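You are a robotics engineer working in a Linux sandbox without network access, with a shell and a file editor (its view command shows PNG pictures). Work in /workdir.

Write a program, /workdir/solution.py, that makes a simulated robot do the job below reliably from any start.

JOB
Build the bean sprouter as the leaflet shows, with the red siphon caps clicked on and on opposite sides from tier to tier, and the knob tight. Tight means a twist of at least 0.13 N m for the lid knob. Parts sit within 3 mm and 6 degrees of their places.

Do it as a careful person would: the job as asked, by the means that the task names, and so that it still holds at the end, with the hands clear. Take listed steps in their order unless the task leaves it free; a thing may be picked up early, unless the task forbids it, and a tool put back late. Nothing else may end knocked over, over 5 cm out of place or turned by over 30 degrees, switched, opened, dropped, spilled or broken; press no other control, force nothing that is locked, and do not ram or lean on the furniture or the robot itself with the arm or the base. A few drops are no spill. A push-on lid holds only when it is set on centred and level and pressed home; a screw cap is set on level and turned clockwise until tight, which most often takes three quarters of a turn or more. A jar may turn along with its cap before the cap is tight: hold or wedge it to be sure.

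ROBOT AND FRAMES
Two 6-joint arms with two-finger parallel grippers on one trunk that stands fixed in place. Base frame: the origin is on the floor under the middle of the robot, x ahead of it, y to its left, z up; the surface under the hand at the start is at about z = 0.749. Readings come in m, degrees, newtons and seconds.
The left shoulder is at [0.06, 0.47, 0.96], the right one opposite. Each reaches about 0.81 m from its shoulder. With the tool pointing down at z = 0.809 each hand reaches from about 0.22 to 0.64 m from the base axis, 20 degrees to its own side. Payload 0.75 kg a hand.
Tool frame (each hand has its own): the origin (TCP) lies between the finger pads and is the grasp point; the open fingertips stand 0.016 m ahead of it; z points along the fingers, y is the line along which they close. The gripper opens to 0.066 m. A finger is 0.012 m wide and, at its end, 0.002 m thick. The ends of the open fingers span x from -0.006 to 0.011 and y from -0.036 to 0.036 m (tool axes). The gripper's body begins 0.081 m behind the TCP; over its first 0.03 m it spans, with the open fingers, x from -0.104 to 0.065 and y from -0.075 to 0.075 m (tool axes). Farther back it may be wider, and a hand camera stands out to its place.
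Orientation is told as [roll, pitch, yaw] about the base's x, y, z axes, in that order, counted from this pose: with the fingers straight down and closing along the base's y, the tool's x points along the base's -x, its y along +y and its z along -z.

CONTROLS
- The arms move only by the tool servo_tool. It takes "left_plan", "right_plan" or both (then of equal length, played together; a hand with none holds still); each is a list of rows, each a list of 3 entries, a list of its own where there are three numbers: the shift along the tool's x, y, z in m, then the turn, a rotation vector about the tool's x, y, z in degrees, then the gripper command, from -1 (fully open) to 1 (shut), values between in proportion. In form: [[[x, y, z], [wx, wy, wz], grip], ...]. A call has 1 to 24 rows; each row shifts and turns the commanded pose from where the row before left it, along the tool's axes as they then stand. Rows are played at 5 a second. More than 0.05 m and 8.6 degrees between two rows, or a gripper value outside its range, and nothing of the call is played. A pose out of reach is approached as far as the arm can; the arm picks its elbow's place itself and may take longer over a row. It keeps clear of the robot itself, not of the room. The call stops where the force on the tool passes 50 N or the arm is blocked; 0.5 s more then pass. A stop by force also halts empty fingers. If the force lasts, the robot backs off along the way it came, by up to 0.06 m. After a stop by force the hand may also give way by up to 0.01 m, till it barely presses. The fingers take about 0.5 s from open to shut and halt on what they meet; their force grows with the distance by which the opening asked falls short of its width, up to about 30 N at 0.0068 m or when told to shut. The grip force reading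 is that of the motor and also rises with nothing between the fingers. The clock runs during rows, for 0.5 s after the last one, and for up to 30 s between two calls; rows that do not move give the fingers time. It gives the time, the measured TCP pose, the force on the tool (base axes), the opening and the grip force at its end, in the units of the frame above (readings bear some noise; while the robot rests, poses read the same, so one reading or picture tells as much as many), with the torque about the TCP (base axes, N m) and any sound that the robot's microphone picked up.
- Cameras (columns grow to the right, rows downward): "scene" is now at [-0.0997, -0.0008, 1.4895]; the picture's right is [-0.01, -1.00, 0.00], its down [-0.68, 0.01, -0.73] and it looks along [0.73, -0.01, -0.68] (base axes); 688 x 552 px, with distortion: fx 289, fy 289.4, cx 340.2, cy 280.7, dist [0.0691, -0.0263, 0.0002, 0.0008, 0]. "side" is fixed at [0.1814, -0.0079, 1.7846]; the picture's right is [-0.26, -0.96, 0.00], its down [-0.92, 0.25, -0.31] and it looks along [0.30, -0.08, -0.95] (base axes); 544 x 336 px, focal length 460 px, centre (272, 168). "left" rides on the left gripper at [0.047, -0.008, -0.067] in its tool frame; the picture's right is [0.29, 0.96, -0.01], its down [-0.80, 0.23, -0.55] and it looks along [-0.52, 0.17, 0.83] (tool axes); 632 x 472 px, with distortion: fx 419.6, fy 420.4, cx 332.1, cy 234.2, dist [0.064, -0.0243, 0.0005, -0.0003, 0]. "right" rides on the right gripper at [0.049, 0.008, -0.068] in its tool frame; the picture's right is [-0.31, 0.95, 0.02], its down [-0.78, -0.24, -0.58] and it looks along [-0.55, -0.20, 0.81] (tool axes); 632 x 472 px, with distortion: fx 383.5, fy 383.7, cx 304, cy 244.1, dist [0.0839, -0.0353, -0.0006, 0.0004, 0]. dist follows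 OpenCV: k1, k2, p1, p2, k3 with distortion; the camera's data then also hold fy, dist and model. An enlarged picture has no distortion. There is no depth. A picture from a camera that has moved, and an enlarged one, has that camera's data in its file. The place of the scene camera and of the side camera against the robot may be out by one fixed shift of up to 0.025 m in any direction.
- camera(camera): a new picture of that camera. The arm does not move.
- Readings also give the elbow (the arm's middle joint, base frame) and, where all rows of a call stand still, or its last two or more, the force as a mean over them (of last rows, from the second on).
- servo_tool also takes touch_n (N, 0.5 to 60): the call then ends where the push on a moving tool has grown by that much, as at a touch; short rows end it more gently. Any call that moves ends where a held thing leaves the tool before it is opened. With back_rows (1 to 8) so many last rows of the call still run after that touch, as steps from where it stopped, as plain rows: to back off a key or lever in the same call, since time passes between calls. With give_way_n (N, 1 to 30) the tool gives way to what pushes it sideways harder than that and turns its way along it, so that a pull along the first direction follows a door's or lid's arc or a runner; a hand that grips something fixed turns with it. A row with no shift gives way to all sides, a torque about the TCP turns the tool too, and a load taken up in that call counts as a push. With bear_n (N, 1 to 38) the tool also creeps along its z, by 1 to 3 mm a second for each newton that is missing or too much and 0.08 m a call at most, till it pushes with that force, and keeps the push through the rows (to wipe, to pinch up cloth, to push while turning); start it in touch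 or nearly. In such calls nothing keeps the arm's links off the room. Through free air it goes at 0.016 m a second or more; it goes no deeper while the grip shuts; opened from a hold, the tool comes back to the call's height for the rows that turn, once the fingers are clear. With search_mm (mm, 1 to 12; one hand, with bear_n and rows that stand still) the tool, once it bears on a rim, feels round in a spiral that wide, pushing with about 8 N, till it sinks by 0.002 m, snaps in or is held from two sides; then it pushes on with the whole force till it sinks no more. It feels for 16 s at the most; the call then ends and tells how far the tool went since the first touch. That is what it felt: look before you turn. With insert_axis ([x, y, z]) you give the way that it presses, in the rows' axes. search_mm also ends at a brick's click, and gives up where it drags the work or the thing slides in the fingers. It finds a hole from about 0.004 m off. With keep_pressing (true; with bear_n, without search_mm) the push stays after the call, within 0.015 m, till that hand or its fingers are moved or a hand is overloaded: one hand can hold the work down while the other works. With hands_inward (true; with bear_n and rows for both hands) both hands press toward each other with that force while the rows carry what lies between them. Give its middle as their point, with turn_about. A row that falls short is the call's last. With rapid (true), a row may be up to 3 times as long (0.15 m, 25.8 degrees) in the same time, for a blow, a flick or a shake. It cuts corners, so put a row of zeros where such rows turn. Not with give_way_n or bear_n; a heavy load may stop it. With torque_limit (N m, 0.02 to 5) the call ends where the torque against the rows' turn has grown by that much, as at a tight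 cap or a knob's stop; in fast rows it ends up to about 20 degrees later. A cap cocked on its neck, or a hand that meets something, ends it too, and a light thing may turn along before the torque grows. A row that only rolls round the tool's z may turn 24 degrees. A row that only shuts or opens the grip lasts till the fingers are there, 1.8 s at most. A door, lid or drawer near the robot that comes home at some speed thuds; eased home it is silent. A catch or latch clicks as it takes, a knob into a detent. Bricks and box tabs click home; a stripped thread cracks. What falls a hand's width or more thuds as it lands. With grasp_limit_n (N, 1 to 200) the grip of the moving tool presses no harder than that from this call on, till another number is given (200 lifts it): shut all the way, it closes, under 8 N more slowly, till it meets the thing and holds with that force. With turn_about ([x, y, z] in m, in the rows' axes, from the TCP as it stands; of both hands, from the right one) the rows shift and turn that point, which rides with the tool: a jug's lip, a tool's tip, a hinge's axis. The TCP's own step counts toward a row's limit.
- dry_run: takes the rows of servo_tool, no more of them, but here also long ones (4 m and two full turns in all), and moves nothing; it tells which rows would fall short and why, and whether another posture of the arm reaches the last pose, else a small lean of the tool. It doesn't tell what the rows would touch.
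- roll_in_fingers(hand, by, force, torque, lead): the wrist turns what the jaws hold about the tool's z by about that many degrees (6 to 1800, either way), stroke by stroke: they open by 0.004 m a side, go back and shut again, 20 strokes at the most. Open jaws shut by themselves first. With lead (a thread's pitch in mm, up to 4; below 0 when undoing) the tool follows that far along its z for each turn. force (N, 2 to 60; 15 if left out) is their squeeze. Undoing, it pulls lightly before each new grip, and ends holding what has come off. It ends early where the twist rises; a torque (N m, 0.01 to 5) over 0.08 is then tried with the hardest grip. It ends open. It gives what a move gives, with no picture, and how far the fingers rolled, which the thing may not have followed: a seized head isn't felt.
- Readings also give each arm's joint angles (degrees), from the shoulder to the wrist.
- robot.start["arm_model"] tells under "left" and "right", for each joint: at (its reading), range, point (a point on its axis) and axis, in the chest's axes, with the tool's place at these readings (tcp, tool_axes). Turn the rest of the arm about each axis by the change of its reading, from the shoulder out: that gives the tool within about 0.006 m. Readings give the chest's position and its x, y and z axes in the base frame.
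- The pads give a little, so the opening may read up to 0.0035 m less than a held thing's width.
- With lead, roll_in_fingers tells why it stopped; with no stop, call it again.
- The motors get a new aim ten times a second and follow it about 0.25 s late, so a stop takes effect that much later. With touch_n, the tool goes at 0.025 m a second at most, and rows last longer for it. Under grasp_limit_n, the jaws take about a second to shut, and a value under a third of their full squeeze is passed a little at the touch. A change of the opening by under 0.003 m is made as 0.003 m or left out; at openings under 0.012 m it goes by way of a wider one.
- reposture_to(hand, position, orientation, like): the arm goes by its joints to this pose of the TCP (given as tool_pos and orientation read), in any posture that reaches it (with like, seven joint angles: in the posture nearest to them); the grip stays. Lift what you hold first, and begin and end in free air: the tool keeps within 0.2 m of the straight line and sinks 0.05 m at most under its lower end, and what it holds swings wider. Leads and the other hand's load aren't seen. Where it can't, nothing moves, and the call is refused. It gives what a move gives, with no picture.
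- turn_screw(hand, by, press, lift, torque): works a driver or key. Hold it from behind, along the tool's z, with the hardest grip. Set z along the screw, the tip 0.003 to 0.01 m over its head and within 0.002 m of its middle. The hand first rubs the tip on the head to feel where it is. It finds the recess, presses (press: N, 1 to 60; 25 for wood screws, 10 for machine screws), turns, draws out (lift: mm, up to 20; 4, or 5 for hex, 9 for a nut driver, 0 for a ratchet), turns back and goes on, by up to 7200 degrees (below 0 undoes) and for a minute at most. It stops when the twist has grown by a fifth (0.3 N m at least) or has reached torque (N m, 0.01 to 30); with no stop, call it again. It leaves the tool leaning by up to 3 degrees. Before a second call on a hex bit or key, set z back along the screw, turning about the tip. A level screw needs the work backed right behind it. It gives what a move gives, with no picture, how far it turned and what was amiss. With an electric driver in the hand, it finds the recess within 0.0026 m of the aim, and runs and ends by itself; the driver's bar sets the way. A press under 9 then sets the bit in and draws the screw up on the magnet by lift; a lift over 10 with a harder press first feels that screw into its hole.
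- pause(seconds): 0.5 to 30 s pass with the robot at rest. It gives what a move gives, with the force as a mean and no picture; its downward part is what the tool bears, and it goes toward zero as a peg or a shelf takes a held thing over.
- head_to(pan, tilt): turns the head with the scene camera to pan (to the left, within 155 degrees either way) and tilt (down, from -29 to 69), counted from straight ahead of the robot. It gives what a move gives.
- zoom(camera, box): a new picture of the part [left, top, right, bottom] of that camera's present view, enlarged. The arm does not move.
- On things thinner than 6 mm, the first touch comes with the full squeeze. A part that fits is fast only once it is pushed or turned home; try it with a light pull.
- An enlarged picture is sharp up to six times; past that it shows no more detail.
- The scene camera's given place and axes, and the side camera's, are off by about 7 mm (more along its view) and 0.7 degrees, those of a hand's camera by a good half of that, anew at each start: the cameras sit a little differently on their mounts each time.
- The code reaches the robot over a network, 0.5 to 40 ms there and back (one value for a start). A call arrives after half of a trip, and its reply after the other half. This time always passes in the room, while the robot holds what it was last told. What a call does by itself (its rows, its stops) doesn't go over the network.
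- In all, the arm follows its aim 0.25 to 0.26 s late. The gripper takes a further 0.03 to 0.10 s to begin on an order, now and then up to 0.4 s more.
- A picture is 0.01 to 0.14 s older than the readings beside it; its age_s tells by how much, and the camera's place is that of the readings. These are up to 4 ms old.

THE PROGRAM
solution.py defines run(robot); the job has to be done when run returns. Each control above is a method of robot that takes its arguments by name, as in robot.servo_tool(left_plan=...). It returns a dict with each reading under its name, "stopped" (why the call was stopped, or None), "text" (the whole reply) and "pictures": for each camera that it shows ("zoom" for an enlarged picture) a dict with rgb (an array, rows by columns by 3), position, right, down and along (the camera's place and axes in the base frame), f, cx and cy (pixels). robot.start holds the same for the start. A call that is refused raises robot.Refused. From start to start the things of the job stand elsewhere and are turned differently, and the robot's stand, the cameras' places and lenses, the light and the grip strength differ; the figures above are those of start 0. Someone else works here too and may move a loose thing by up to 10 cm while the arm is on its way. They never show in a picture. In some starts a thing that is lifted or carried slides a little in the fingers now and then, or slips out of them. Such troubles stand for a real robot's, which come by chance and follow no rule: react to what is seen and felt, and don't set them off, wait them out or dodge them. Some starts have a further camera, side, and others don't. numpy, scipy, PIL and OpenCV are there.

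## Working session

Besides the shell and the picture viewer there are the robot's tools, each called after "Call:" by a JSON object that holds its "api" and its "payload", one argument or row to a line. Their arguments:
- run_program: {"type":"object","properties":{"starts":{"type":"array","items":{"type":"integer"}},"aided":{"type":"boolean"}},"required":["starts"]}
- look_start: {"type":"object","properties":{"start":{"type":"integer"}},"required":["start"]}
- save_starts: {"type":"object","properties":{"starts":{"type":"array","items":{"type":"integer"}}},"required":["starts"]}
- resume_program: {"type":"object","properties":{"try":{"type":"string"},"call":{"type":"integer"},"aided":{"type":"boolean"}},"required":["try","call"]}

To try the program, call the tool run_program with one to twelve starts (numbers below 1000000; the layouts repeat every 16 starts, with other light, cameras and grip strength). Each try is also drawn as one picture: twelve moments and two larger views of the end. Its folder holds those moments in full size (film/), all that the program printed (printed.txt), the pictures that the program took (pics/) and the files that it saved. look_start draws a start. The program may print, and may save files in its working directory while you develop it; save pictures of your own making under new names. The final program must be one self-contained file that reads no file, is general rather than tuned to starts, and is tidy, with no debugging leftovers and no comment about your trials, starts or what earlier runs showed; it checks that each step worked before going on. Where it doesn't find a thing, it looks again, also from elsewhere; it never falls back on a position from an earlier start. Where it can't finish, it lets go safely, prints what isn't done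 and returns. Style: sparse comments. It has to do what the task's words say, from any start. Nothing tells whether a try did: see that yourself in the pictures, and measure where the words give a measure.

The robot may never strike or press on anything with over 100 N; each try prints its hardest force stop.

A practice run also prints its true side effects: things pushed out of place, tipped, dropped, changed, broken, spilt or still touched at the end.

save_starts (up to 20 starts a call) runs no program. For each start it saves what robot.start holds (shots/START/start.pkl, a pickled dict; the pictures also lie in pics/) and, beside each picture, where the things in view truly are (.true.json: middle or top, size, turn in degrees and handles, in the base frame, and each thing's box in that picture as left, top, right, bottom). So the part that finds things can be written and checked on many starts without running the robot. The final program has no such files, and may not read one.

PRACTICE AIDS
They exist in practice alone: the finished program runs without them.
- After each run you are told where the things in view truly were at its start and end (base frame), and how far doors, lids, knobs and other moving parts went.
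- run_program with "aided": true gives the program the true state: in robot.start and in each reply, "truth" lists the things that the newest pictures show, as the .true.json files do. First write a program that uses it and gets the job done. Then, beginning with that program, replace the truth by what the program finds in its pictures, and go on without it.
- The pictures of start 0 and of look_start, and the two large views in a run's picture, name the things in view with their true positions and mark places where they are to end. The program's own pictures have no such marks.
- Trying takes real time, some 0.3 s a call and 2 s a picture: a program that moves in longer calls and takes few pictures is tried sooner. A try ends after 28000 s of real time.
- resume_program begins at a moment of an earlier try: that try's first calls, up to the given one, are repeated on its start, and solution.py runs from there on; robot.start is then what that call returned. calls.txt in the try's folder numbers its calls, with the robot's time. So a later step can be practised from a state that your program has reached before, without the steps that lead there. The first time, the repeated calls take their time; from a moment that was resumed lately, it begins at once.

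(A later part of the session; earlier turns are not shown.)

View /workdir/runs/039_start120/film.png

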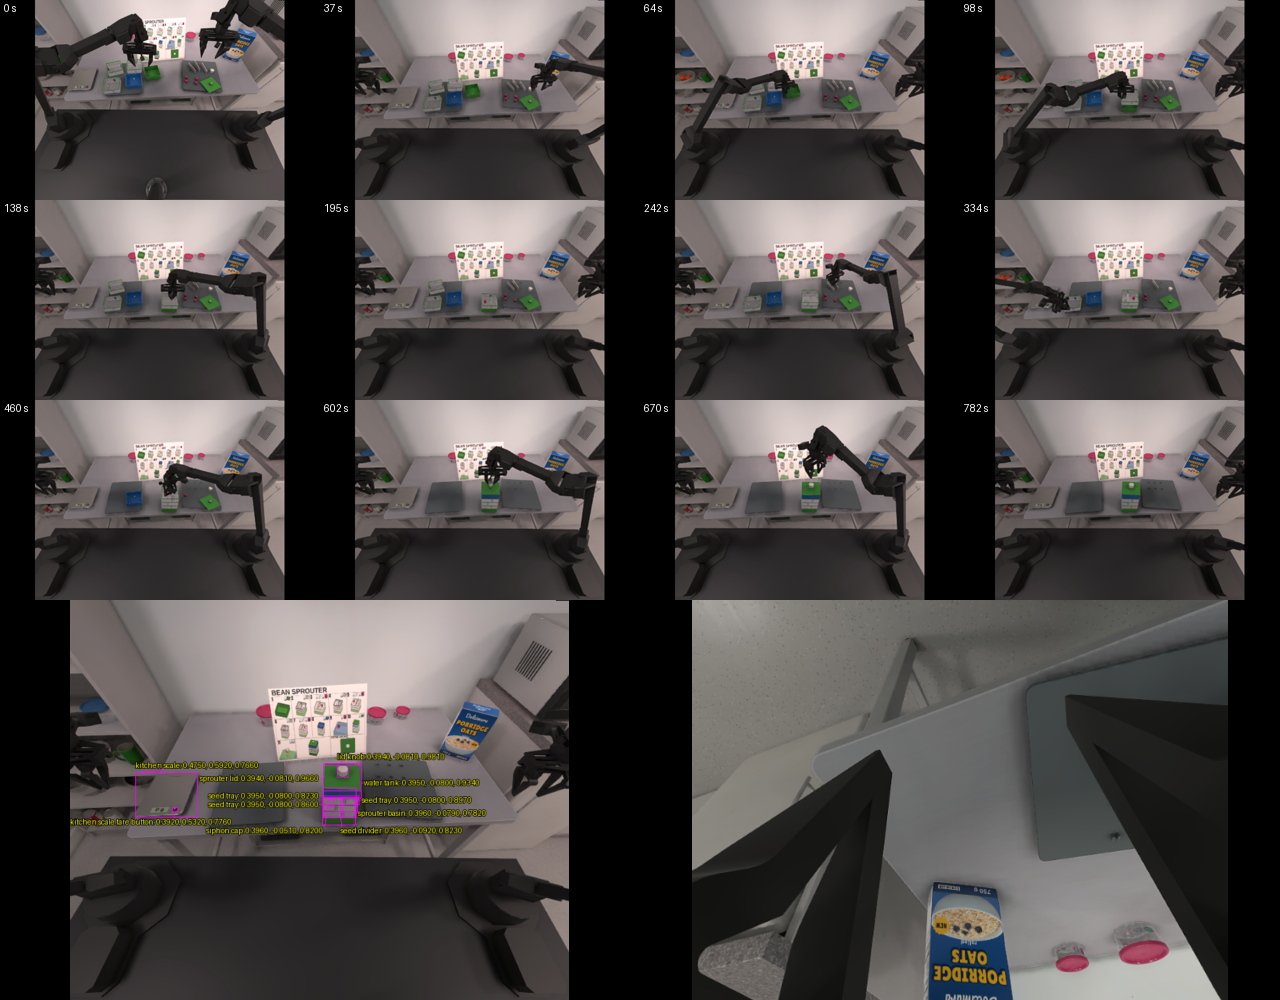

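```bash
cd /workdir; cat sb.py; python3 sb.py 039_start120 039_start122; ls runs/039_start120 runs/039_start120/film
```

```text
# sb.py RUN... : around each setback of a clean run: two pictures before, and the table tile before/after
import sys,glob,cv2,numpy as np
rows=[]
for name in sys.argv[1:]:
    d=glob.glob(f'runs/{name}*')[0]
    calls=[l.split() for l in open(d+'/calls.txt')]
    ns=[int(c[0]) for c in calls if c[3] in('camera','zoom')]
    fs=sorted([f for f in glob.glob(d+'/pics/*.png') if '/000_' not in f],key=lambda f:int(f.split('/')[-1].split('_')[0]))
    F=dict(zip(ns,fs)); tv=[n for n in F if all('zoom' in F.get(k,'') for k in (n,n-1,n-2))]
    for a,n in zip(tv,tv[1:]):
        pre=[k for k in ns if k<n-2][-2:]; print(name,pre,n)
        ims=[cv2.resize(cv2.imread(F[k]),(400,300),interpolation=cv2.INTER_AREA) for k in pre+[a,n]]
        rows.append(np.uint8((np.hstack(ims)/255)**.8*255))
cv2.imwrite('pics/m.png',np.vstack(rows))
039_start120 [352, 355] 361
039_start120 [371, 373] 379
039_start122 [527, 530] 534
runs/039_start120:
calls.txt
film
film.png
pics
printed.txt
solution.py

runs/039_start120/film:
00_0s.png
01_37s.png
02_64s.png
03_98s.png
04_138s.png
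05_195s.png
06_242s.png
07_334s.png
08_460s.png
09_602s.png
10_670s.png
11_782s.png
```

View /workdir/pics/m.png

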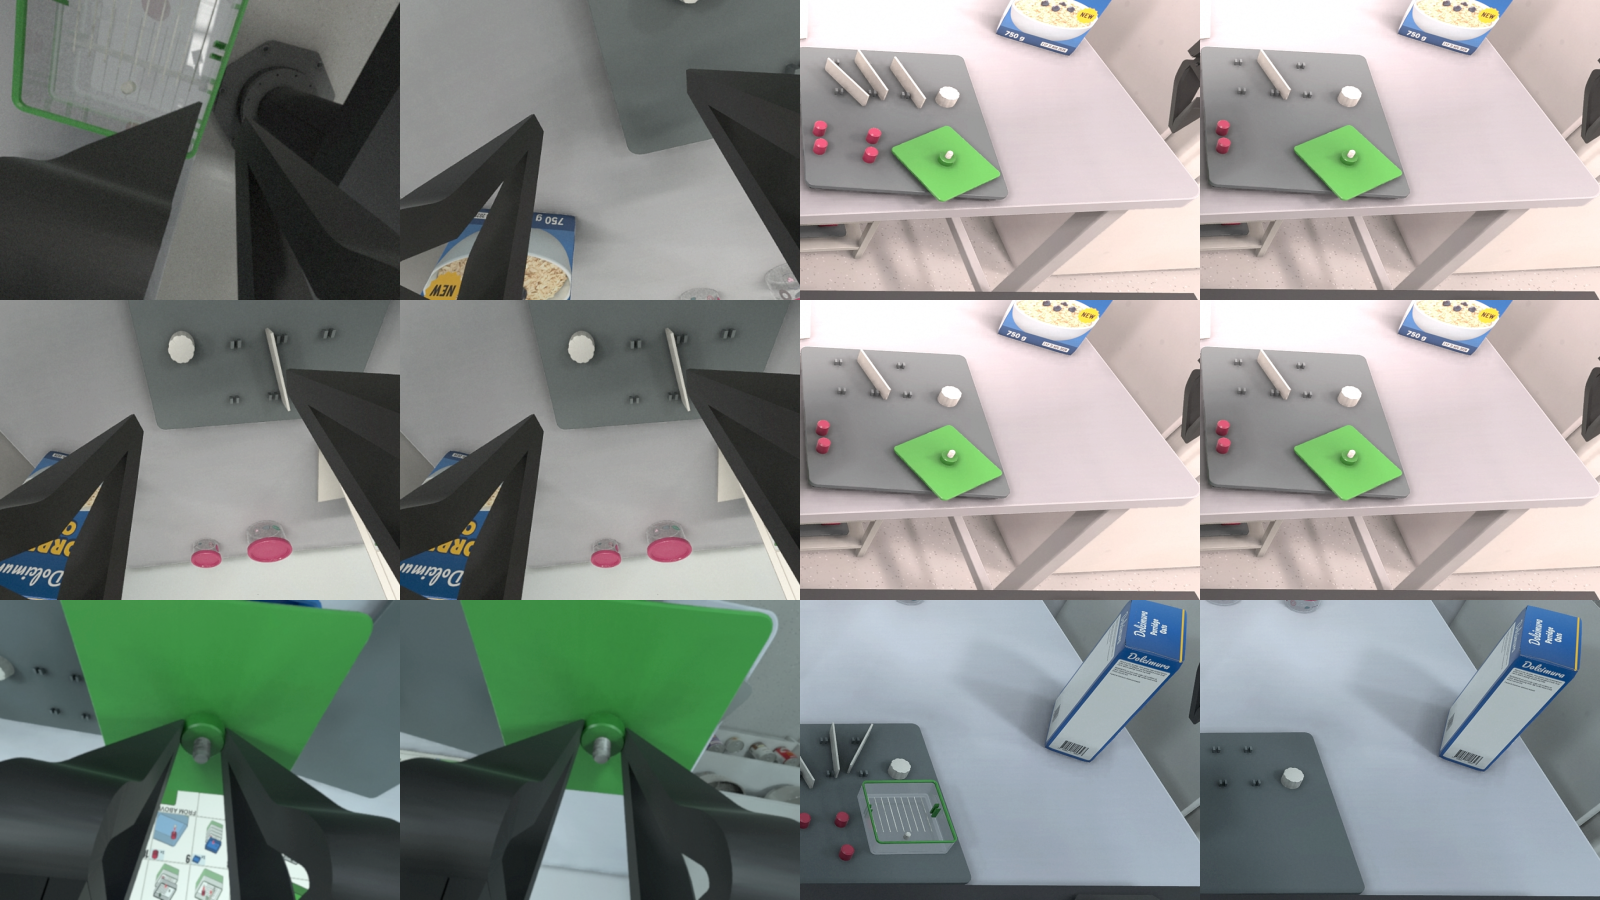

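```bash
cd /workdir && cat src/s7*.py
```

```text
# ---------------------------------------------------------------- the job

ORDER = (BASIN, *3 * (TRAY, DIVIDER, CAP), TANK, CAP, LID, KNOB)
RESTS = {TRAY: shift(z=TIER), TANK: shift(z=TIER), LID: shift(z=3), KNOB: shift(z=31),
         DIVIDER: shift(SLOT, 0, -8), CAP: shift(SPOUT[0], 0, -14)}
ENTRY = {TRAY: 6, TANK: 6, LID: 7, KNOB: 10, DIVIDER: 34, CAP: 11}
PECKS = ((0, 0), (0, 0), (1.3, 1.3), (-1.3, -1.3), (1.3, -1.3), (-1.3, 1.3))
TIGHT = (0.26, 0.17)  # N m: the twist aimed at, and what will do where the pads keep slipping


class Job:
    def __init__(self, robot):
        self.world = World(robot)
        self.belief = self.world.belief
        self.fitted, self.fast = [], []
        self.site = self.origin = None

    @property
    def top(self):
        return [thing for thing in self.fitted if thing.kind.big][-1]

    def loose(self, kind):
        return [thing for thing in self.world.all(kind) if thing not in self.fitted]

    def travel(self, arm, T):
        tops = [thing.hull()[:, 2].max() for thing in self.world.things if thing.root().base not in self.world.arms]
        arm.travel(T, max([830, *tops]) + 90)

    def park(self, arm):
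        home = shift(270, 520 * arm.side, 1050) @ DOWN
        if norm(gap(arm.pose(), home)[:3]) > 80:
            self.travel(arm, home)

    def engage(self, arm, T):
        for other in self.world.arms:
            if other is not arm:
                self.park(other)
        self.travel(arm, T)

    def stack_view(self, top):
        """The basin tells where the stack stands, for the rims of the trays are too much alike."""
        world, basin = self.world, top.root()
        view = world.scene_view([(basin.pose()[:3, 3] + top.pose()[:3, 3]) / 2], 1450)
        world.see(view, basin, 0.2, 0.6, SHOVES)
        return view

    def views(self, arm, top):
        yield self.stack_view(top)
        yield self.world.hand_view(arm)

    def calibrate(self, arm):
        world = self.world
        own = [thing for thing in world.things if arm.side * (thing.pose()[1, 3] + 80) > 0 and thing.kind is not BASIN]
        groups = [[thing] for thing in own if thing.kind.big] + [[t for t in own if t.kind is k] for k in (CAP, DIVIDER)]
        targets = [np.mean([thing.pose()[:3, 3] for thing in group], 0) for group in groups + [world.all(BASIN)] if group]
        brightest = 0
        for k, target in enumerate(targets or [vector(420, 250 * arm.side, 780)]):
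            self.engage(arm, vantage(arm, target, (150, 100, 120)[k % 3], (0, 70, -70, 20, -50)[k % 5]))
            view = world.hand_view(arm)
            brightest = np.maximum(brightest, view.rgb.max(2))
            for thing in sorted(world.things, key=lambda thing: norm(thing.pose()[:3, 3] - target))[:7]:
                world.see(view, thing, 0.4 if thing.kind.big else 0.8, 0.8)
        world.see_fingers(view, brightest)

    def search(self):
        """Looks for the missing parts with the hands' cameras, from several places."""
        world = self.world
        for thing in world.missing.copy():
            middle, radius = world.haunt(thing)
            for way in np.array([(0, 0), (0, 0.5), (0, -0.5), (-0.5, 0), (0.5, 0)]):
                if thing in world.missing:
                    point = vector(*np.clip(middle + radius * way, (300, -400), (540, 400)), 780)
                    arm = min((arm for arm in world.arms if not arm.held),
                              key=lambda arm: norm(arm.shoulder[:3, 3] - point))
                    arm.opening = 66
                    self.engage(arm, vantage(arm, point, 230, 0))
                    world.survey(world.hand_view(arm))
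        for thing in world.missing:
            thing.misses += 1

    def note_drop(self, arm):
        """A part that slipped out over the stack is first looked for on it."""
        thing, arm.held = arm.held, None
        off = gap(thing.pose(), self.top.pose()) if self.fitted and thing.kind.big else None
        if off is None or norm(off[:2]) > 60:
            self.world.lose(thing)
        else:
            thing.put(self.top, RESTS[thing.kind] @ turn(z=QUARTER * round(off[5] / QUARTER)), TUMBLES[0])
            thing.misses = 1

    def take_stock(self):
        """After a mishap: clears the view and checks where everything is."""
        world = self.world
        for arm in world.arms:
            arm.grip(0 if arm.held else arm.width + 10)
            if arm.held and arm.width < 0.5:
                self.note_drop(arm)
            self.park(arm)
            if arm.held:
                self.belief.reset(arm.held.block, SLIPS[0])
                world.see(world.hand_view(arm), arm.held, 0.05, 0.5, SLIPS)
        view = world.table_view()
        if self.fitted and not world.see(view, self.fitted[0], 0.2, 0.6, SHOVES) and len(self.fitted) == 1:
            self.fitted.clear()
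        for thing in world.things.copy():
            if thing in self.fitted or thing.base in world.arms:
                continue
            if thing.misses > 1:
                world.ghosts.append((thing.kind, thing.pose()[:2, 3]))
                world.lose(thing)
            elif thing.kind.big or isinstance(thing.base, Spot):
                seen = world.see(view, thing, 0.4, 0.65, TUMBLES)
                if not seen and (thing.misses or seen is not None):
                    world.lose(thing)
        world.survey(view)
        self.search()

    def confirm(self, arm, thing):
        thing.loosen(spread(0.7, 0.3, 0.15, 0.7))
        if not self.world.see(self.world.hand_view(arm), thing, 0.06, thing.least_quality(), SHOVES[:1]):
            thing.misses += 1
            raise Trouble(f'the {thing.kind.name} is not where it was')

    def fetch(self, plan):
        world, arm, thing, kind = self.world, plan.arm, plan.thing, plan.thing.kind
        side, hold = thing.votes.argmax(), thing.key() @ plan.hold

        def target(height=0):
            return shift(z=height) @ (thing.pose() if kind.big else upright(thing.pose())) @ hold
        arm.opening = 66
        self.engage(arm, target(HOVER + 10))
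        self.confirm(arm, thing)
        arm.opening = opening_for(kind, world.size)
        arm.lower(target(24), 12, 9)
        self.confirm(arm, thing)
        thing.misses = 0
        arm.settle(target(), 1.2)
        if arm.lower(target(), 7, 9) > 4:
            raise Trouble(f'the fingers did not get round the {kind.name}')
        arm.grip(0)
        if not (0.6 < arm.width < 5 if kind in (BASIN, TRAY, TANK, DIVIDER) else 12 < arm.width):
            arm.grip(opening_for(kind, world.size))
            raise Trouble(f'the fingers missed the {kind.name}')
        self.origin = thing.base, thing.rest @ turn(z=QUARTER * side)
        off = gap(inv(arm.pose()) @ target() @ PINCH, PINCH) * [1, 0, 1, 0, 1, kind is LID]
        thing.put(arm, scaled(nudge(PINCH, off) @ inv(plan.hold @ PINCH), 1 / world.size), GRIP_DOUBT, PINCH)
        thing.votes, arm.held = np.roll(thing.votes, -side), thing
        arm.rise(50)
        world.see(world.hand_view(arm), thing, 0.05, 0.5, SLIPS)

    def sight(self, arm, base):
        """Measures the held part against what it goes on."""
        world, thing = self.world, arm.held
        base.root().loosen(0.6 * PLAY)
        base.loosen(0.6 * PLAY)
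        thing.loosen(0.3 * SLIPS[0])
        seen = [(world.see(view, thing, 0.05, 0.45, SLIPS if view.arm or thing.kind.big else ()),
                 world.see(view, base, 0.08, 0.5, SHOVES[:1])) for view in self.views(arm, base)]
        if arm.width < 0.5 or not thing.misses and any(False in part and not any(part) for part in zip(*seen)):
            thing.misses += 1
            raise Trouble(f'the {thing.kind.name} is not seen over the {base.kind.name}')

    def release(self, arm, base, rest, sigma):
        arm.ease()
        thing, arm.held = arm.held, None
        thing.put(base, rest, sigma)
        thing.misses = 0
        arm.grip(opening_for(thing.kind, self.world.size) + 3)
        arm.rise(70)

    def set_down(self, arm, base, rest):
        T = base.pose(self.belief.x) @ scaled(rest, self.world.size) @ inv(arm.held.local())
        self.engage(arm, shift(z=HOVER) @ T)
        arm.lower(shift(z=9) @ T, 12, 8)
        arm.lower(shift(z=-25) @ T, 3, 6, 28)
        self.release(arm, base, rest, spread(4, 0.1, 0.05, 3))

    def insert(self, arm, base, rest):
        """Lowers the held part into its seat; where it catches, lifts it and tries a little aside."""
        thing, kind = arm.held, arm.held.kind
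        entry = ENTRY[kind] * self.world.size

        def target(height=0, aside=(0, 0)):
            return base.pose() @ shift(*aside, height) @ scaled(rest, self.world.size) @ inv(thing.local())
        self.engage(arm, target(entry + 35))
        self.sight(arm, base)
        for attempt, aside in enumerate(PECKS[:3 if kind.big else None]):
            if attempt:
                arm.ease()
                arm.rise(entry + 20 - left)
            if arm.lower(target(entry + 8), 10, 8) > 3:
                raise Trouble(f'something is in the way of the {kind.name}')
            arm.settle(target(), 1.2)
            self.sight(arm, base)
            arm.lower(target(entry + 2.5, aside), 2.5, 8)
            arm.settle(target(0, aside), 0.7)
            left = arm.lower(target(-6, aside), 2.5, 7, 6 + min(entry - 3, 20)) - 6
            if left < (3.5 if kind.big else 6):
                return
        if not kind.big or left > 9:
            arm.ease()
            raise Trouble(f'the {kind.name} does not go in')

    def sits(self, arm, thing):
        world, kind, seen = self.world, thing.kind, False
        thing.root().loosen(SHOVES[0] * (1 if kind in (CAP, KNOB) else 0.4))
        if kind is not BASIN:
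            thing.base.loosen(PLAY)
        views = list(self.views(arm, thing))
        if not kind.big:
            for view in views:
                world.see(view, thing.base, 0.15, 0.55, SHOVES[:1])
            views.reverse()
        for view in views:
            if kind.big or not seen:
                seen = world.see(view, thing, 0.15, thing.least_quality(), TUMBLES) or seen
        here, seat = thing.local(), scaled(thing.rest, world.size)
        high, aside = (moved(here, kind.body) - moved(seat, kind.body))[:, 2].max(), norm(gap(here, seat)[:2])
        return seen and high < (4 if kind.big else 7) and aside < (15 if kind is BASIN else 4)

    def inspect(self, arm, thing):
        """Checks that a part which was let go sits in its place; in doubt, from another side too."""
        if not self.sits(arm, thing):
            here, arm.opening = arm.pose(), 66
            self.travel(arm, vantage(arm, thing.pose()[:3, 3], 80, 45))
            thing.loosen(TUMBLES[0])
            if not self.sits(arm, thing):
                raise Trouble(f'the {thing.kind.name} does not sit in its place')
            self.travel(arm, here)

    def leans(self, tier):
        """Whether a tier has been tipped out of its seat."""
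        world = self.world
        tier.root().loosen(SHOVES[0])
        view = self.stack_view(tier)
        match = world.match(view, tier, tier.block, TUMBLES[0])
        lean = norm(np.cross((view.pose(self.belief.x) @ match.pose)[:3, 2], tier.root().pose()[:3, 2]))
        if match.quality < 0.8 or lean < 2.2 * DEG:
            return False
        tier.loosen(TUMBLES[0])
        world.accept(view, tier, match)
        return True

    def check_top(self):
        """A tier that leans is due again, together with the parts in it."""
        tier = self.top
        if self.leans(tier):
            del self.fitted[self.fitted.index(tier):]
            raise Trouble(f'the {tier.kind.name} has to be seated anew')

    def tamp(self, arm, cap):
        """Until the cap has clicked, presses on it with the tips of the shut fingers."""
        above = arm.pose()
        tip = shift(3.8 - 4.9 * np.clip(above[2, 0] / 0.07, -1, 1), 0, 15)
        for _ in range(4):
            if arm.clicked:
                break
            self.inspect(arm, cap)
            T = frame(cap.pose()[:3, 3], above[:3, :3]) @ inv(tip)
            arm.grip(0)
            with contextlib.suppress(Trouble):
                arm.lower(shift(z=7) @ T, 10, 8)
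                arm.settle(T, 1)
                arm.lower(shift(z=-6) @ T, 2.5, 7, 9)
                arm.press(45, 6)
                arm.ease()
            self.travel(arm, above)
            arm.grip(40)
        if arm.clicked:
            self.fast.append(cap)

    def choose_tier(self):
        """The next tray or the tank, and its rest: the choice that leaves the easiest carries."""
        world, kind = self.world, ORDER[len(self.fitted)]
        tiers = self.loose(TRAY) + self.loose(TANK)
        rests = RESTS[kind] @ turn(z=QUARTER * np.arange(4))
        firsts = range(4) if self.top.kind is BASIN else [2]
        cost = {(thing, k): Plan(world, thing, shift(z=TIER) @ self.top.pose() @ rests[k]).cost
                for thing in tiers for k in {*firsts, 0}}
        orders = [(*trays, *self.loose(TANK)) for trays in itertools.permutations(self.loose(TRAY))]
        orders = [order for order in orders if order[0] in self.due(kind)]
        order, first = min(itertools.product(orders, firsts),
                           key=lambda c: sum(cost[thing, (c[1] + 2 * k) % 4] for k, thing in enumerate(c[0])))
        return [order[0]], rests[first]

    def due(self, kind):
        """The parts that may come next; one that is in hand or on the stack goes first."""
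        things = self.loose(kind)
        if not things:
            raise Trouble(f'no {kind.name} was found')
        return [thing for thing in things if not isinstance(thing.base, Spot)] or things

    def fit_next(self):
        world, kind = self.world, ORDER[len(self.fitted)]
        for arm in world.arms:
            if arm.held and arm.held.kind is not kind:
                self.set_down(arm, *self.origin)
        things = self.due(kind)
        if kind is BASIN:
            base, rest = self.site, shift(z=BASIN.height)
        else:
            base, rest = self.top, RESTS[kind]
        if kind in (TRAY, TANK):
            things, rest = self.choose_tier()
        place = base.pose(self.belief.x) @ scaled(rest, world.size)
        plan = min((Plan(world, thing, place) for thing in things), key=lambda plan: plan.cost)
        arm, thing = plan.arm, plan.thing
        if plan.cost > 1000:
            if arm.held:
                self.set_down(arm, *self.origin)
            raise Trouble(f'the {kind.name} cannot be brought to its place')
        if not arm.held:
            self.fetch(plan)
        if kind is BASIN:
            self.set_down(arm, base, rest @ plan.spin)
        else:
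            arm.clicked = False
            self.insert(arm, base, rest @ plan.spin)
            if kind is CAP:
                arm.press(34, 3)
            self.release(arm, base, rest @ plan.spin, spread(0.6, 1 if kind.big else 3, 0.7, 0.7))
        (self.tamp if kind is CAP else self.inspect)(arm, thing)
        if kind in (TRAY, TANK) and (plan.spin @ thing.key())[0, 0] < 0.5:
            raise Trouble(f'the {kind.name} still has to be turned')
        self.fitted += [thing] + [part for part in self.loose(DIVIDER) + self.loose(CAP) if part.base is thing]
        if kind in (CAP, LID):
            self.park(arm)
            self.check_top()

    def take_knob(self, arm):
        """Grips the knob with the wrist wound back."""
        world, lid, knob = self.world, self.top, self.fitted[-1]

        def target(height=0):
            T = shift(*knob.pose()[:3, 3] + height * UP) @ DOWN
            return T @ turn(z=-150 * DEG - arm.solve(T)[0][5])
        self.engage(arm, target(50))
        lid.root().loosen(SHOVES[0])
        lid.loosen(spread(0.7, 0.1, 0.05, 3))
        knob.loosen(spread(0.2, 1, 0.2, 0.2))
        view = world.hand_view(arm)
        world.see(view, lid, 0.15, 0.55, SHOVES, lid.root())
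        if not world.see(view, knob):
            raise Trouble('the lid knob is not on its stud')
        arm.opening = opening_for(KNOB, world.size) + 4
        arm.lower(target(24), 12, 9)
        arm.settle(target(), 1)
        if arm.lower(target(1), 7, 9) > 4:
            raise Trouble('the fingers did not get round the lid knob')
        arm.settle(target(), 0.8)
        arm.grip(0)
        arm.relaxed = arm.aim - arm.q

    def centre_lid(self, arm):
        """The tiers have play: brings the lid back over the basin, by the gripped knob."""
        lid, basin = self.top, self.top.root()
        for _ in range(3):
            basin.loosen(SHOVES[0])
            lid.loosen(SHOVES[0])
            view = self.stack_view(lid)
            seen = all(self.world.see(view, thing, 0.15, 0.7, SHOVES) for thing in (basin, lid))
            off = gap(basin.pose(), lid.pose())[:2]
            if not seen or norm(off) < 1.5:
                return
            arm.move(shift(*np.clip(0.7 * off, -2.5, 2.5)) @ arm.pose())

    def tighten(self):
        """Runs the knob down, then twists it while pressing the stack on the table so that it cannot turn along."""
        knob, free = self.fitted[-1], [0.04] * 3
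        arm = max(self.world.arms, key=lambda arm: arm.solve(shift(*knob.pose()[:3, 3]) @ DOWN)[1])
        peak = stiff_steps = 0
        for _ in range(8):
            self.take_knob(arm)
            twists, floor, width = [0], arm.pose()[2, 3] - 4.5, arm.width
            while arm.q[5] < 145 * DEG and len(twists) < 100 and arm.pose()[2, 3] > floor and arm.width > width - 1.7:
                if max(twists[-6:]) < 0.07:
                    arm.bear(6, 16 if len(twists) > 2 else 1.5)
                    free.append(arm.twist)
                else:
                    arm.bear(10, 0 if twists[-1] > TIGHT[0] else 0.7 if twists[-1] > 0.07 else 2)
                twists.append(arm.twist - np.percentile(free, 40))
                peak, stiff_steps = max(peak, min(twists[-2:])), stiff_steps + (twists[-1] > 0.08)
                if peak >= np.interp(stiff_steps, (28, 50), TIGHT):
                    self.fast.append(knob)
                    break
            arm.ease()
            if knob in self.fast:
                self.centre_lid(arm)
            arm.grip(60)
            if knob in self.fast:
                return

    def prepare(self):
        world = self.world
        for arm in world.arms:
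            self.park(arm)
        view = world.table_view()
        world.survey(view)
        for arm in world.arms:
            self.calibrate(arm)
        self.search()
        self.due(BASIN)
        self.site = Spot(TABLE, *building_site(world, view)[:2])

    def build(self):
        for _ in range(16):
            try:
                if self.site is None:
                    self.prepare()
                else:
                    self.take_stock()
                while len(self.fitted) < len(ORDER):
                    self.fit_next()
                if self.fitted[-1] not in self.fast:
                    self.tighten()
                return
            except (Trouble, self.world.robot.Refused) as trouble:
                print(f'Setback: {trouble}')

    def withdraw(self):
        for arm in 2 * self.world.arms:
            with contextlib.suppress(Trouble, self.world.robot.Refused):
                if arm.held:
                    self.set_down(arm, *self.origin)
                self.park(arm)

    def undone(self):
        steps = ['seat the tiers level'] if len(self.fitted) > 1 and self.leans(self.top) else []
        steps += [f'fasten the {thing.kind.name} (part {k})' for k, thing in enumerate(self.fitted, 1)
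                  if thing.kind in (CAP, KNOB) and thing not in self.fast]
        return steps + [f'fit the {kind.name}' for kind in ORDER[len(self.fitted):]]


def run(robot):
    job = Job(robot)
    job.build()
    job.withdraw()
    undone = job.undone()
    print('Not done: ' + ', '.join(undone) if undone else 'The sprouter is built.')
```

```bash
cd /workdir && cat src/s5*.py; sed -n '348,392p' runs/039_start120/calls.txt | cut -c1-110; echo; sed -n '515,570p' runs/039_start122/calls.txt | cut -c1-110
```

```text
# ---------------------------------------------------------------- finding and following the parts

SHOVES = np.outer([1, 4, 12], spread(2.5, 0.1, 0.02, 1.7))
PLAY = spread(0.6, 0.01, 0.01, 0.5)
TUMBLES = np.outer([1, 3], spread(2, 2.5, 2, 2.5))
SLIPS = np.outer([1, 1.8], [1.5, 0.2, 2.2, 0.6 * DEG, 3 * DEG, 0.6 * DEG])


class World:
    def __init__(self, robot):
        self.robot, self.belief = robot, Belief()
        self.gains = {name: grey_gain(picture) for name, picture in robot.start['pictures'].items()}
        self.head = self.belief.add(spread(11, 11, 0.6, 0.6))
        self.arms = [Arm(robot, self.belief, name) for name in ('left', 'right')]
        self.things, self.ghosts, self.overview = [], [], None
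        self.missing = [Thing(self.belief, kind) for kind in KINDS for _ in range(kind.count)]

    @property
    def size(self):
        return self.belief.x[SIZE]

    def all(self, kind):
        return [thing for thing in self.things if thing.kind is kind]

    def hand_view(self, arm):
        view = View(self.robot.camera(camera=arm.name)['pictures'][arm.name], self.gains[arm.name])
        view.arm, view.pose = arm, lambda x, q=arm.q: arm.pose(x, q) @ arm.lens(x)
        return view

    def scene_view(self, points, focal):
        """The head camera's view, enlarged to this focal length round each of the points."""
        if self.overview is None:
            self.robot.head_to(pan=0, tilt=52)
            self.overview = View(self.robot.camera(camera='scene')['pictures']['scene'], 1)
        whole, tiles = self.overview, []
        half = np.array(whole.size) * whole.f / focal / 2
        for middle in whole.pixel(moved(inv(nudge(whole.stated, self.belief.x[self.head])), np.array(points, float))):
            middle = np.clip(middle, half, whole.size - half)
            box = np.r_[middle - half, middle + half].round().astype(int).tolist()
            tiles.append(self.robot.zoom(camera='scene', box=box)['pictures']['zoom'])
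        view = View(mosaic(tiles) if len(tiles) > 1 else tiles[0], self.gains['scene'])
        view.arm, view.pose = None, lambda x, stated=view.stated: nudge(stated, x[..., self.head])
        return view

    def table_view(self):
        return self.scene_view([(450, y, 780) for y in (440, -20, -480)], 1000)

    def blank(self, view, thing=None):
        """Blanks out the hands, and what stands on or in front of the thing."""
        def away(part):
            return norm(part.hull().mean(0) - eye[:3, 3])
        eye = view.pose(self.belief.x)
        bodies = [moved(arm.pose(), body) for arm in self.arms for body in arm.bodies()[:4 if arm is view.arm else None]]
        if thing is not None:
            bodies += [other.hull() for other in self.things
                       if not thing.rests_on(other) and (other.rests_on(thing) or away(other) < away(thing))]
        view.hide([moved(inv(eye), body) for body in bodies])

    def in_view(self, view, thing):
        return lambda x: scaled(inv(view.pose(x)) @ thing.pose(x), 1 / x[..., SIZE])

    def match(self, view, thing, *looser):
        self.blank(view, thing)
        expected, best = self.belief.predict(self.in_view(view, thing), *looser), None
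        for seed in range(3):
            match = Match(view, thing.kind.shapes, *expected, seed)
            if best is None or match.quality > best.quality:
                best = match
            if best.quality > 0.85:
                break
        return best

    def accept(self, view, thing, match):
        through_arm = (view.arm is not None) != (thing.base in self.arms)
        pivot = shift(z=85) if view.arm else match.pose
        sigma = spread(0.35, 0.35, 0.15, 0.15) if through_arm else spread(0.12, 0.12, 0.08, 0.08)
        slack = gap(nudge(pivot, np.diag(sigma)) @ inv(pivot) @ match.pose, match.pose).T
        self.belief.update(match.residual(self.in_view(view, thing), slack))
        if thing.kind in (TRAY, TANK):
            thing.votes += self.spout_votes(view, thing.kind, match.pose)

    def see(self, view, thing, shown=0.25, quality=0.55, doubts=(), loose=None):
        """Measures a thing and tells whether it is there (None if hidden). It, or `loose`, may have moved by `doubts`."""
        match, loose = self.match(view, thing), loose or thing
        if match.shown < shown:
            return None
        enough = shown if thing.base is view.arm else max(shown, 0.2)
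        for sigma in doubts:
            if (match.quality < 0.7 or match.surprise > 4) and match.shown >= enough:
                wider = self.match(view, thing, loose.block, sigma)
                needed = max((0.95 if match.surprise > 4 else 1.25) * match.quality * match.shown, enough)
                if wider.quality > 0.82 and wider.surprise < 4 and wider.quality * wider.shown > needed:
                    loose.loosen(sigma)
                    match = wider
        found = match.quality >= quality and match.surprise < 8
        if found:
            self.accept(view, thing, match)
        return found

    def spout_votes(self, view, kind, M):
        """For each quarter turn, how much the picture shows a spout, and a tray's ribs, where they would be."""
        def level(tint, points):
            pixels = view.pixel(moved(M @ turn(z=QUARTER * np.arange(4)), points))
            return view.sample(tint, pixels), view.clear[view.index(pixels)].all(1)
        circle = contour(1, 1, 0, 3)[0]
        (top, _), (around, clear) = [level('cream' if kind is TRAY else 'white', SPOUT + r * circle) for r in (2, 6.5)]
        votes = clear * np.clip(8 * (np.median(top, 1) / (np.median(around, 1) + 1) - 1), -0.3, 1)
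        if kind is TRAY:
            for side in (1, -1):
                ribs, clear = level('green', cuboid((SLOT - 3.4, SLOT + 3.4), (47.5 * side, 50 * side), (-15, -21, -27)))
                votes += clear * np.clip(np.median(ribs, 1) / 12, 0, 1)
        return votes

    def see_fingers(self, view, brightest):
        """The fingers are what stays dark in all views. Their outline tells how the camera sits on its bracket."""
        def pose_of(x):
            return inv(view.arm.lens(x))
        view.tints['black'] = np.clip(150 * (0.7 - brightest / np.median(brightest)), 0, 45)
        view.hide([])
        shapes = [Solid('black', finger) for finger in both_fingers(FINGER, view.arm.width)]
        match = max((Match(view, shapes, *self.belief.predict(pose_of), seed) for seed in range(5)),
                    key=lambda match: match.quality)
        if match.quality > 0.5:
            self.belief.update(match.residual(pose_of, np.diag(spread(0.12, 0.25, 0.1, 0.1))))

    def stand(self, thing, x, y, yaw, sigma):
        thing.put(Spot(thing.kind.level, x, y), shift(z=thing.kind.height) @ turn(z=yaw), sigma)

    def haunt(self, thing):
        """The middle and the radius of the area where a missing thing may be."""
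        caps = [cap.pose()[:2, 3] for cap in self.all(CAP)]
        if thing.lost_at is not None:
            return thing.lost_at, 140 + 70 * thing.misses
        return (np.mean(caps, 0), 300) if caps and not thing.kind.big else (np.array([460, -60]), 620)

    def candidates(self, view, kind, level, haunts):
        """Places on a level, as (x, y, yaw), where the outline of a kind meets edges; the best first."""
        eye = inv(view.pose(self.belief.x))
        tolerance = 6 if kind is TRAY else 5 if kind.big else 3.5
        step = tolerance * (1 if kind.big else 0.8)
        offsets = cuboid(np.arange(-40, 40, step), np.arange(-40, 40, step), [0])
        shifts = frame(offsets @ eye[:3, :3].T / self.size, np.eye(3))
        found = []
        for cell in cuboid(range(220, 720, 80), range(-640, 641, 80), [level + kind.height * self.size]):
            at = view.index(view.pixel(moved(eye, cell + offsets)))
            if (all(norm(cell[:2] - middle) > radius + 50 for middle, radius in haunts)
                    or not (view.clear[at] & ((view.tints[kind.shapes[0].tint][at] > 12) | (kind is TRAY))).any()):
                continue
            for yaw in np.arange(0, kind.period, tolerance / 45):
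                M = scaled(eye @ shift(*cell) @ turn(z=yaw), 1 / self.size)
                score = view.likeness(kind.shapes, M, shifts @ M, 0.7 * tolerance * view.f[0] / max(M[2, 3], 50))
                found += [(score[i], *(cell + offsets[i])[:2], yaw) for i in np.argsort(-score)[:3 if kind.big else 30]]
        chosen = []
        for score, *place in sorted(found, reverse=True):
            if score < 0.4 or len(chosen) > 3 * kind.count + 4:
                break
            if all(norm(np.subtract(place, other)[:2]) > (20 if kind.half.max() > 50 else 10) for other in chosen):
                chosen.append(place)
        return chosen

    def looks_right(self, view, kind, M):
        """Whether the inside of a fitted outline has the colour of the kind, and a divider has two ends."""
        shape, mask = kind.shapes[0], np.zeros_like(view.clear)
        for value, margin in ((1, 7), (0, 2), (2, 0)):
            view.paint(mask, moved(M, shape.points.reshape(-1, 3)), value, margin)
        around, inside = [(mask == value) & (view.clear > 0) for value in (1, 2)]
        if not (inside.any() and around.any()):
            return False
        if kind is DIVIDER:
            here, *along = view.likeness(kind.shapes, M, M @ shift(y=[0, -50, 50]), 1.5)
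            if max(along) > 0.85 * here:
                return False
        tint = view.tints[shape.tint][inside]
        if shape.tint == 'cream':
            pale = view.tints['white'] > 0.7 * view.rgb.max(2)
            return (pale[inside].mean() > 0.85 and (kind is KNOB or pale[around].mean() > 0.7)
                    and np.median(tint) > np.median(view.tints['cream'][around]) + 12)
        return (np.mean(tint > 0.15 * view.rgb[inside].max(1)) > 0.6) != (kind is TRAY)

    def crowded(self, thing):
        middle = thing.pose()[None, :3, 3]
        return any((np.abs(moved(inv(other.pose()), middle)[0, :2]) < other.kind.half + 0.5 * thing.kind.half.min()).all()
                   for other in self.things if other is not thing and other.base not in self.arms)

    def spot(self, view, thing, places, doubt):
        """Stands the thing at the first of the places where it shows and no other part is."""
        middle, radius = self.haunt(thing)
        for place in places:
            self.stand(thing, *place, doubt)
            if (norm(place[:2] - middle) > radius or self.crowded(thing)
                    or any(kind is thing.kind and norm(at - place[:2]) < 20 for kind, at in self.ghosts)):
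                continue
            match = self.match(view, thing)
            if (match.shown > 0.5 and match.quality > (0.62 if thing.kind is DIVIDER else 0.78)
                    and self.looks_right(view, thing.kind, match.pose)):
                thing.votes = np.zeros(4)
                thing.loosen(spread(200, 0, 0, 30))
                self.accept(view, thing, match)
                if not self.crowded(thing):
                    return True
        return False

    def lose(self, thing):
        thing.lost_at, thing.misses = thing.pose()[:2, 3], 0
        self.things.remove(thing)
        self.missing.append(thing)

    def survey(self, view):
        """Looks for the missing parts. One that was never moved stands on its own board."""
        for kind in KINDS:
            wanted = [thing for thing in self.missing if thing.kind is kind]
            self.blank(view)
            places = self.candidates(view, kind, self.belief.x[kind.level], [self.haunt(thing) for thing in wanted])
            for thing in wanted:
                tidy = thing.lost_at is None
                doubt = spread(4, 1 if kind.big else 0.3, 0.15, 3) if tidy else spread(9, 12, 3 if kind.big else 0.5, 3)
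                if self.spot(view, thing, places, doubt):
                    thing.misses = 0
                    self.missing.remove(thing)
                    self.things.append(thing)
348 350.4 s servo_tool
349 351.3 s servo_tool
350 353.5 s servo_tool
351 353.5 s zoom
352 353.6 s camera
353 358.3 s servo_tool
354 362.0 s servo_tool
355 362.1 s camera
356 363.1 s servo_tool
357 363.9 s servo_tool
358 367.6 s servo_tool
359 367.7 s zoom
360 367.7 s zoom
361 367.8 s zoom
362 371.9 s servo_tool
363 371.9 s camera
364 373.3 s servo_tool
365 373.4 s camera
366 374.9 s servo_tool
367 374.9 s camera
368 376.3 s servo_tool
369 376.4 s camera
370 377.8 s servo_tool
371 377.8 s camera
372 379.3 s servo_tool
373 379.3 s camera
374 380.9 s servo_tool
375 381.7 s servo_tool
376 384.4 s servo_tool
377 384.5 s zoom
378 384.5 s zoom
379 384.6 s zoom
380 388.9 s servo_tool
381 389.0 s camera
382 392.2 s servo_tool
383 392.3 s camera
384 393.8 s servo_tool
385 394.8 s servo_tool
386 395.5 s servo_tool
387 395.6 s camera
388 396.4 s servo_tool
389 397.1 s servo_tool
390 397.9 s servo_tool
391 398.6 s servo_tool
392 399.6 s servo_tool

515 494.7 s servo_tool
516 495.4 s servo_tool
517 495.4 s camera
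518 496.2 s servo_tool
519 496.9 s servo_tool
520 497.6 s servo_tool
521 498.4 s servo_tool
522 499.3 s servo_tool
523 501.2 s servo_tool
524 501.2 s camera
525 504.6 s servo_tool
526 504.6 s zoom
527 504.8 s camera
528 505.7 s servo_tool
529 509.8 s servo_tool
530 509.8 s camera
531 510.7 s servo_tool
532 510.7 s zoom
533 510.7 s zoom
534 510.7 s zoom
535 515.0 s servo_tool
536 515.0 s zoom
537 515.2 s camera
538 516.5 s servo_tool
539 517.3 s servo_tool
540 518.0 s servo_tool
541 518.7 s servo_tool
542 519.4 s servo_tool
543 519.4 s zoom
544 519.6 s camera
545 520.9 s servo_tool
546 521.8 s servo_tool
547 522.5 s servo_tool
548 523.2 s servo_tool
549 523.9 s servo_tool
550 524.6 s servo_tool
551 525.4 s servo_tool
552 526.1 s servo_tool
553 527.0 s servo_tool
554 529.1 s servo_tool
555 529.1 s zoom
556 529.2 s camera
557 533.4 s servo_tool
558 533.4 s zoom
559 536.9 s servo_tool
560 536.9 s camera
561 537.9 s servo_tool
562 538.8 s servo_tool
563 539.7 s servo_tool
564 539.7 s camera
565 540.5 s servo_tool
566 541.2 s servo_tool
567 541.9 s servo_tool
568 542.6 s servo_tool
569 543.5 s servo_tool
570 545.4 s servo_tool
```

```bash
cd /workdir && cat t1.py; cat lib.py; ls runs/039_start120/pics | head -20; cat runs/039_start120/pics/001*.json; head -12 runs/039_start120/calls.txt; ls runs | wc -l; ls runs | tr '\n' ' ' | cut -c1-3000
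```

```text
exec(open('lib.py').read())
ims=[]
for st in [int(a) for a in sys.argv[1:]] or (17,18,19,20,21,23,24,25,26,27,29,31):
    r=Replay(st); w=World(r); t0=time.process_time(); v=w.table_view(); w.survey(v); miss=[t.kind.name for t in w.missing]; dt=time.process_time()-t0
    A=np.array([t.pose()[:2,3] for t in w.things]); A1=np.c_[A,np.ones(len(A))]; P=A+[1e3*np.array(t['centre'][:2]) for t in r.truth if 'basin' in t['name']][0]-A[4]
    for _ in range(3):
        tr=[min((t for t in r.truth if NAMES.get(t['name']) is th.kind),key=lambda t:norm(1e3*np.array(t['centre'][:2])-p)) for th,p in zip(w.things,P)]
        B=1e3*np.array([t['centre'][:2] for t in tr]); P=A1@np.linalg.lstsq(A1,B,rcond=None)[0]
    ye=[]
    for th,t in zip(w.things,tr):
        T=th.pose()@th.key(); per=360 if th.kind in(TRAY,TANK) else th.kind.period/DEG
        ye.append(abs((np.arctan2(T[1,0],T[0,0])/DEG-t['yaw']+per/2)%per-per/2))
    print(st,f'{dt:.0f}s',miss,'s',w.size.round(3),tr[0]['size'][0]/.11//.001/1e3,'pos',norm(P-B,axis=1).max().round(1),'yaw',np.max(ye).round(1),np.array([w.match(v,t).quality for t in w.things]),np.array([np.diff(np.sort(t.votes))[-1] for t in w.things if t.kind in(TRAY,TANK)]))
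    w.blank(v); ims.append(draw(v,[(t.kind.shapes,w.in_view(v,t)(w.belief.x)) for t in w.things],1))
show(ims[:3],1)
import os; os.environ["OMP_NUM_THREADS"]=os.environ["OPENBLAS_NUM_THREADS"]="1"
import pickle, glob, sys, time
for _f in sorted(glob.glob('/workdir/src/s[0-9]_*.py')): exec(compile(open(_f).read(),_f,'exec'))
np.set_printoptions(precision=2,suppress=True,linewidth=200)
def readT(r,h): return frame(1000*np.array(r[h+'_tool_pos']),Rotation.from_euler('xyz',r[h+'_orientation'],degrees=True).as_matrix())@DOWN
def draw(view,items,k=1.5,gamma=.75):
    im=np.uint8(np.clip((np.clip(view.rgb,0,255)/255)**gamma*255,0,255))
    im[view.clear==0]=im[view.clear==0]*.8+np.array([25,25,0])
    im=cv2.resize(im,None,fx=k,fy=k,interpolation=cv2.INTER_CUBIC)
    for it in items:
        shapes,M=it[:2]; col=it[2] if len(it)>2 else (255,0,255)
        for s in shapes:
            for p in view.pixel(moved(M,view.trace(s,M)[0])):
                if abs(p).max()<5000: cv2.circle(im,tuple((((p+.5)*k-.5)*16).astype(int).tolist()),18,col,-1,cv2.LINE_AA,4)
    return im
def show(ims,cols=3,name='pics/m.png'):
    h=max(i.shape[0] for i in ims); w=max(i.shape[1] for i in ims)
    M=np.zeros((h*((len(ims)+cols-1)//cols),w*cols,3),np.uint8)
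    for k,i in enumerate(ims): M[k//cols*h:k//cols*h+i.shape[0],k%cols*w:k%cols*w+i.shape[1]]=i
    cv2.imwrite('/workdir/'+name,M[...,::-1])
def edge_pixels(v,shape,M,reach=3):
    P,n=v.trace(shape,M); C=moved(M,P); u=v.pixel(C); ok=(v.clear[v.index(u)]>0)&(C[:,2]>15)
    o,f,J,_=v.edges([shape],M,reach)
    return (u[ok]+o[:,None]*n[ok])[f]
def hull_dist(v,shape,M,q):
    u=v.pixel(moved(M,shape.points)); h=u[cv2.convexHull(np.float32(u),returnPoints=False)[:,0]]
    e=np.roll(h,-1,0)-h; n=unit(e[:,::-1]*[1,-1]); n*=np.sign(np.sum(n*(h-h.mean(0)),1))[:,None]
    return (q@n.T-np.sum(n*h,1)).max(1)
def gn(f,z,its=4,c=1.):
    for _ in range(its):
        r=f(z); J=np.stack([(f(z+1e-3*e)-r)*1e3 for e in np.eye(len(z))],1); w=1/(1+(r/c)**2)**2
        H=J.T*w@J+np.eye(len(z)); z=z-np.linalg.solve(H,J.T*w@r+z)
    return z,f(z),np.sqrt(np.diag(inv(H)))
def plot(curves,w=300,h=220,title='',xr=None,yr=None):
    im=np.full((h,w,3),255,np.uint8); A=np.concatenate([np.c_[x,y] for x,y in curves]); lo,hi=A.min(0)-1e-6,A.max(0)+1e-6
    if xr: lo[0],hi[0]=xr
    if yr: lo[1],hi[1]=yr
    for (x,y),c in zip(curves,itertools.cycle([(220,0,0),(0,150,0),(0,0,220),(200,150,0),(0,170,170),(170,0,170)])):
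        p=np.int32((np.c_[x,y]-lo)/(hi-lo)*[w-10,-(h-24)]+[5,h-5]); cv2.polylines(im,[p],False,c,1,cv2.LINE_AA)
        for a in p: cv2.circle(im,tuple(a.tolist()),1,c,-1)
    cv2.putText(im,f'{title} x{lo[0]:.1f}..{hi[0]:.1f} y{lo[1]:.2f}..{hi[1]:.2f}',(2,12),0,.4,(0,0,0)); cv2.rectangle(im,(0,0),(w-1,h-1),(150,150,150)); return im
NAMES={'sprouter basin':BASIN,'seed tray':TRAY,'seed divider':DIVIDER,'water tank':TANK,'sprouter lid':LID,'siphon cap':CAP,'lid knob':KNOB}
class Replay:
    def __init__(s,st):
        s.L=pickle.load(open(f'/workdir/runs/009_start{st}/log.pkl','rb')); s.start=pickle.load(open(f'/workdir/shots/{st%16}/start.pkl','rb')); s.start['pictures']['scene']=s.L[0]['pic']; s.i=0
        for h,y in(('left',.52),('right',-.52)): s.start[h+'_tool_pos']=[.27,y,1.05]
        s.truth=list({(t['name'],tuple(t['centre'])):t for l in s.L for t in l['truth']}.values())
    def head_to(s,**k): pass
    def camera(s,camera): return {'pictures':{'scene':s.L[0]['pic']}}
    def zoom(s,**k): s.i+=1; return {'pictures':{'zoom':s.L[s.i]['pic']}}
import json
class Run:
    def __init__(s,name):
        s.dir=glob.glob(f'/workdir/runs/{name}*')[0]; s.st=int(s.dir.split('start')[-1])
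        calls=[l.split() for l in open(s.dir+'/calls.txt')]
        ns=[int(c[0]) for c in calls if c[3] in('camera','zoom')]
        fs=sorted([f for f in glob.glob(s.dir+'/pics/*.png') if '/000_' not in f],key=lambda f:int(f.split('/')[-1].split('_')[0]))
        s.files=dict(zip(ns,fs)); s.M=pickle.load(open(s.dir+'/matches.pkl','rb'))
        s.gains={c:grey_gain(s.load(f'{s.dir}/pics/000_{c}.png')) for c in('left','right','scene')}; s.gains['zoom']=s.gains['scene']
        if os.path.exists(f'/workdir/shots/{s.st}'):
            s.start=pickle.load(open(f'/workdir/shots/{s.st}/start.pkl','rb'))
            s.truth=list({(t['name'],tuple(t['centre'])):t for f in glob.glob(f'/workdir/shots/{s.st}/pics/*.true.json') for t in json.load(open(f))['things'] if t['name'] in NAMES}.values())
    def load(s,f): return dict(json.load(open(f[:-3]+'json')),rgb=cv2.imread(f)[...,::-1])
    def cam(s,n): return s.files[n].split('_')[-1][:-4]
    def view(s,n,table=False): return View(mosaic([s.load(s.files[k]) for k in(n-2,n-1,n)]) if table else s.load(s.files[n]),s.gains[s.cam(n)])
000_left.json
000_left.png
000_right.json
000_right.png
000_scene.json
000_scene.png
000_side.json
000_side.png
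005_scene.json
005_scene.png
006_zoom.json
006_zoom.png
007_zoom.json
007_zoom.png
008_zoom.json
008_zoom.png
011_left.json
011_left.png
013_left.json
013_left.png
1 3.6 s servo_tool
2 6.2 s servo_tool
3 7.3 s head_to
4 7.3 s camera
5 7.4 s zoom
6 7.5 s zoom
7 7.5 s zoom
8 15.8 s servo_tool
9 15.8 s camera
10 18.6 s servo_tool
11 18.7 s camera
12 23.4 s servo_tool
149
002_start0 003_start0 004_start0 005_start12 005_start6 006_start0 006_start12 007_start0 008_start0 009_start17 009_start18 009_start19 009_start20 009_start21 009_start23 009_start24 009_start25 009_start26 009_start27 009_start29 009_start31 010_start0 011_start0 011_start12 011_start17 011_start6 012_start18 013_start18 013_start33 013_start35 013_start36 014_start33 015_start33 017_start18 017_start36 017_start37 017_start38 019_start18 019_start36 019_start37 019_start38 020_start40 020_start41 020_start42 020_start43 020_start44 020_start45 020_start46 020_start47 021_start48 021_start49 021_start50 021_start51 021_start52 021_start53 021_start54 021_start55 022_start56 022_start57 022_start58 022_start59 022_start60 022_start61 022_start62 022_start63 023_start56 023_start57 023_start61 024_start61 025_start64 025_start65 025_start66 025_start67 025_start68 025_start69 025_start70 025_start71 025_start72 025_start73 025_start74 025_start75 026_start66 026_start69 026_start73 027_start76 027_start77 027_start78 027_start79 027_start80 027_start81 027_start82 027_start83 027_start84 027_start85 027_start86 027_start87 028_start87 029_start88 029_start89 029_start90 029_start91 029_start92 029_start93 029_start94 029_start95 029_start96 029_start97 029_start98 029_start99 030_start76 030_start82 030_start85 030_start89 030_start95 031_start76 031_start82 031_start85 031_start89 031_start90 031_start95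 032_start95 033_start95 034_start95 035_start95 036_start95 037_start53 037_start57 037_start60 037_start89 037_start90 037_start95 038_start65 038_start70 038_start84 038_start89 038_start92 038_start99 039_start120 039_start121 039_start122 039_start123 039_start124 039_start125 039_start126 039_start127 039_start128 039_start129 039_start130 039_start131 cat: 'runs/039_start120/pics/001*.json': No such file or directory
```

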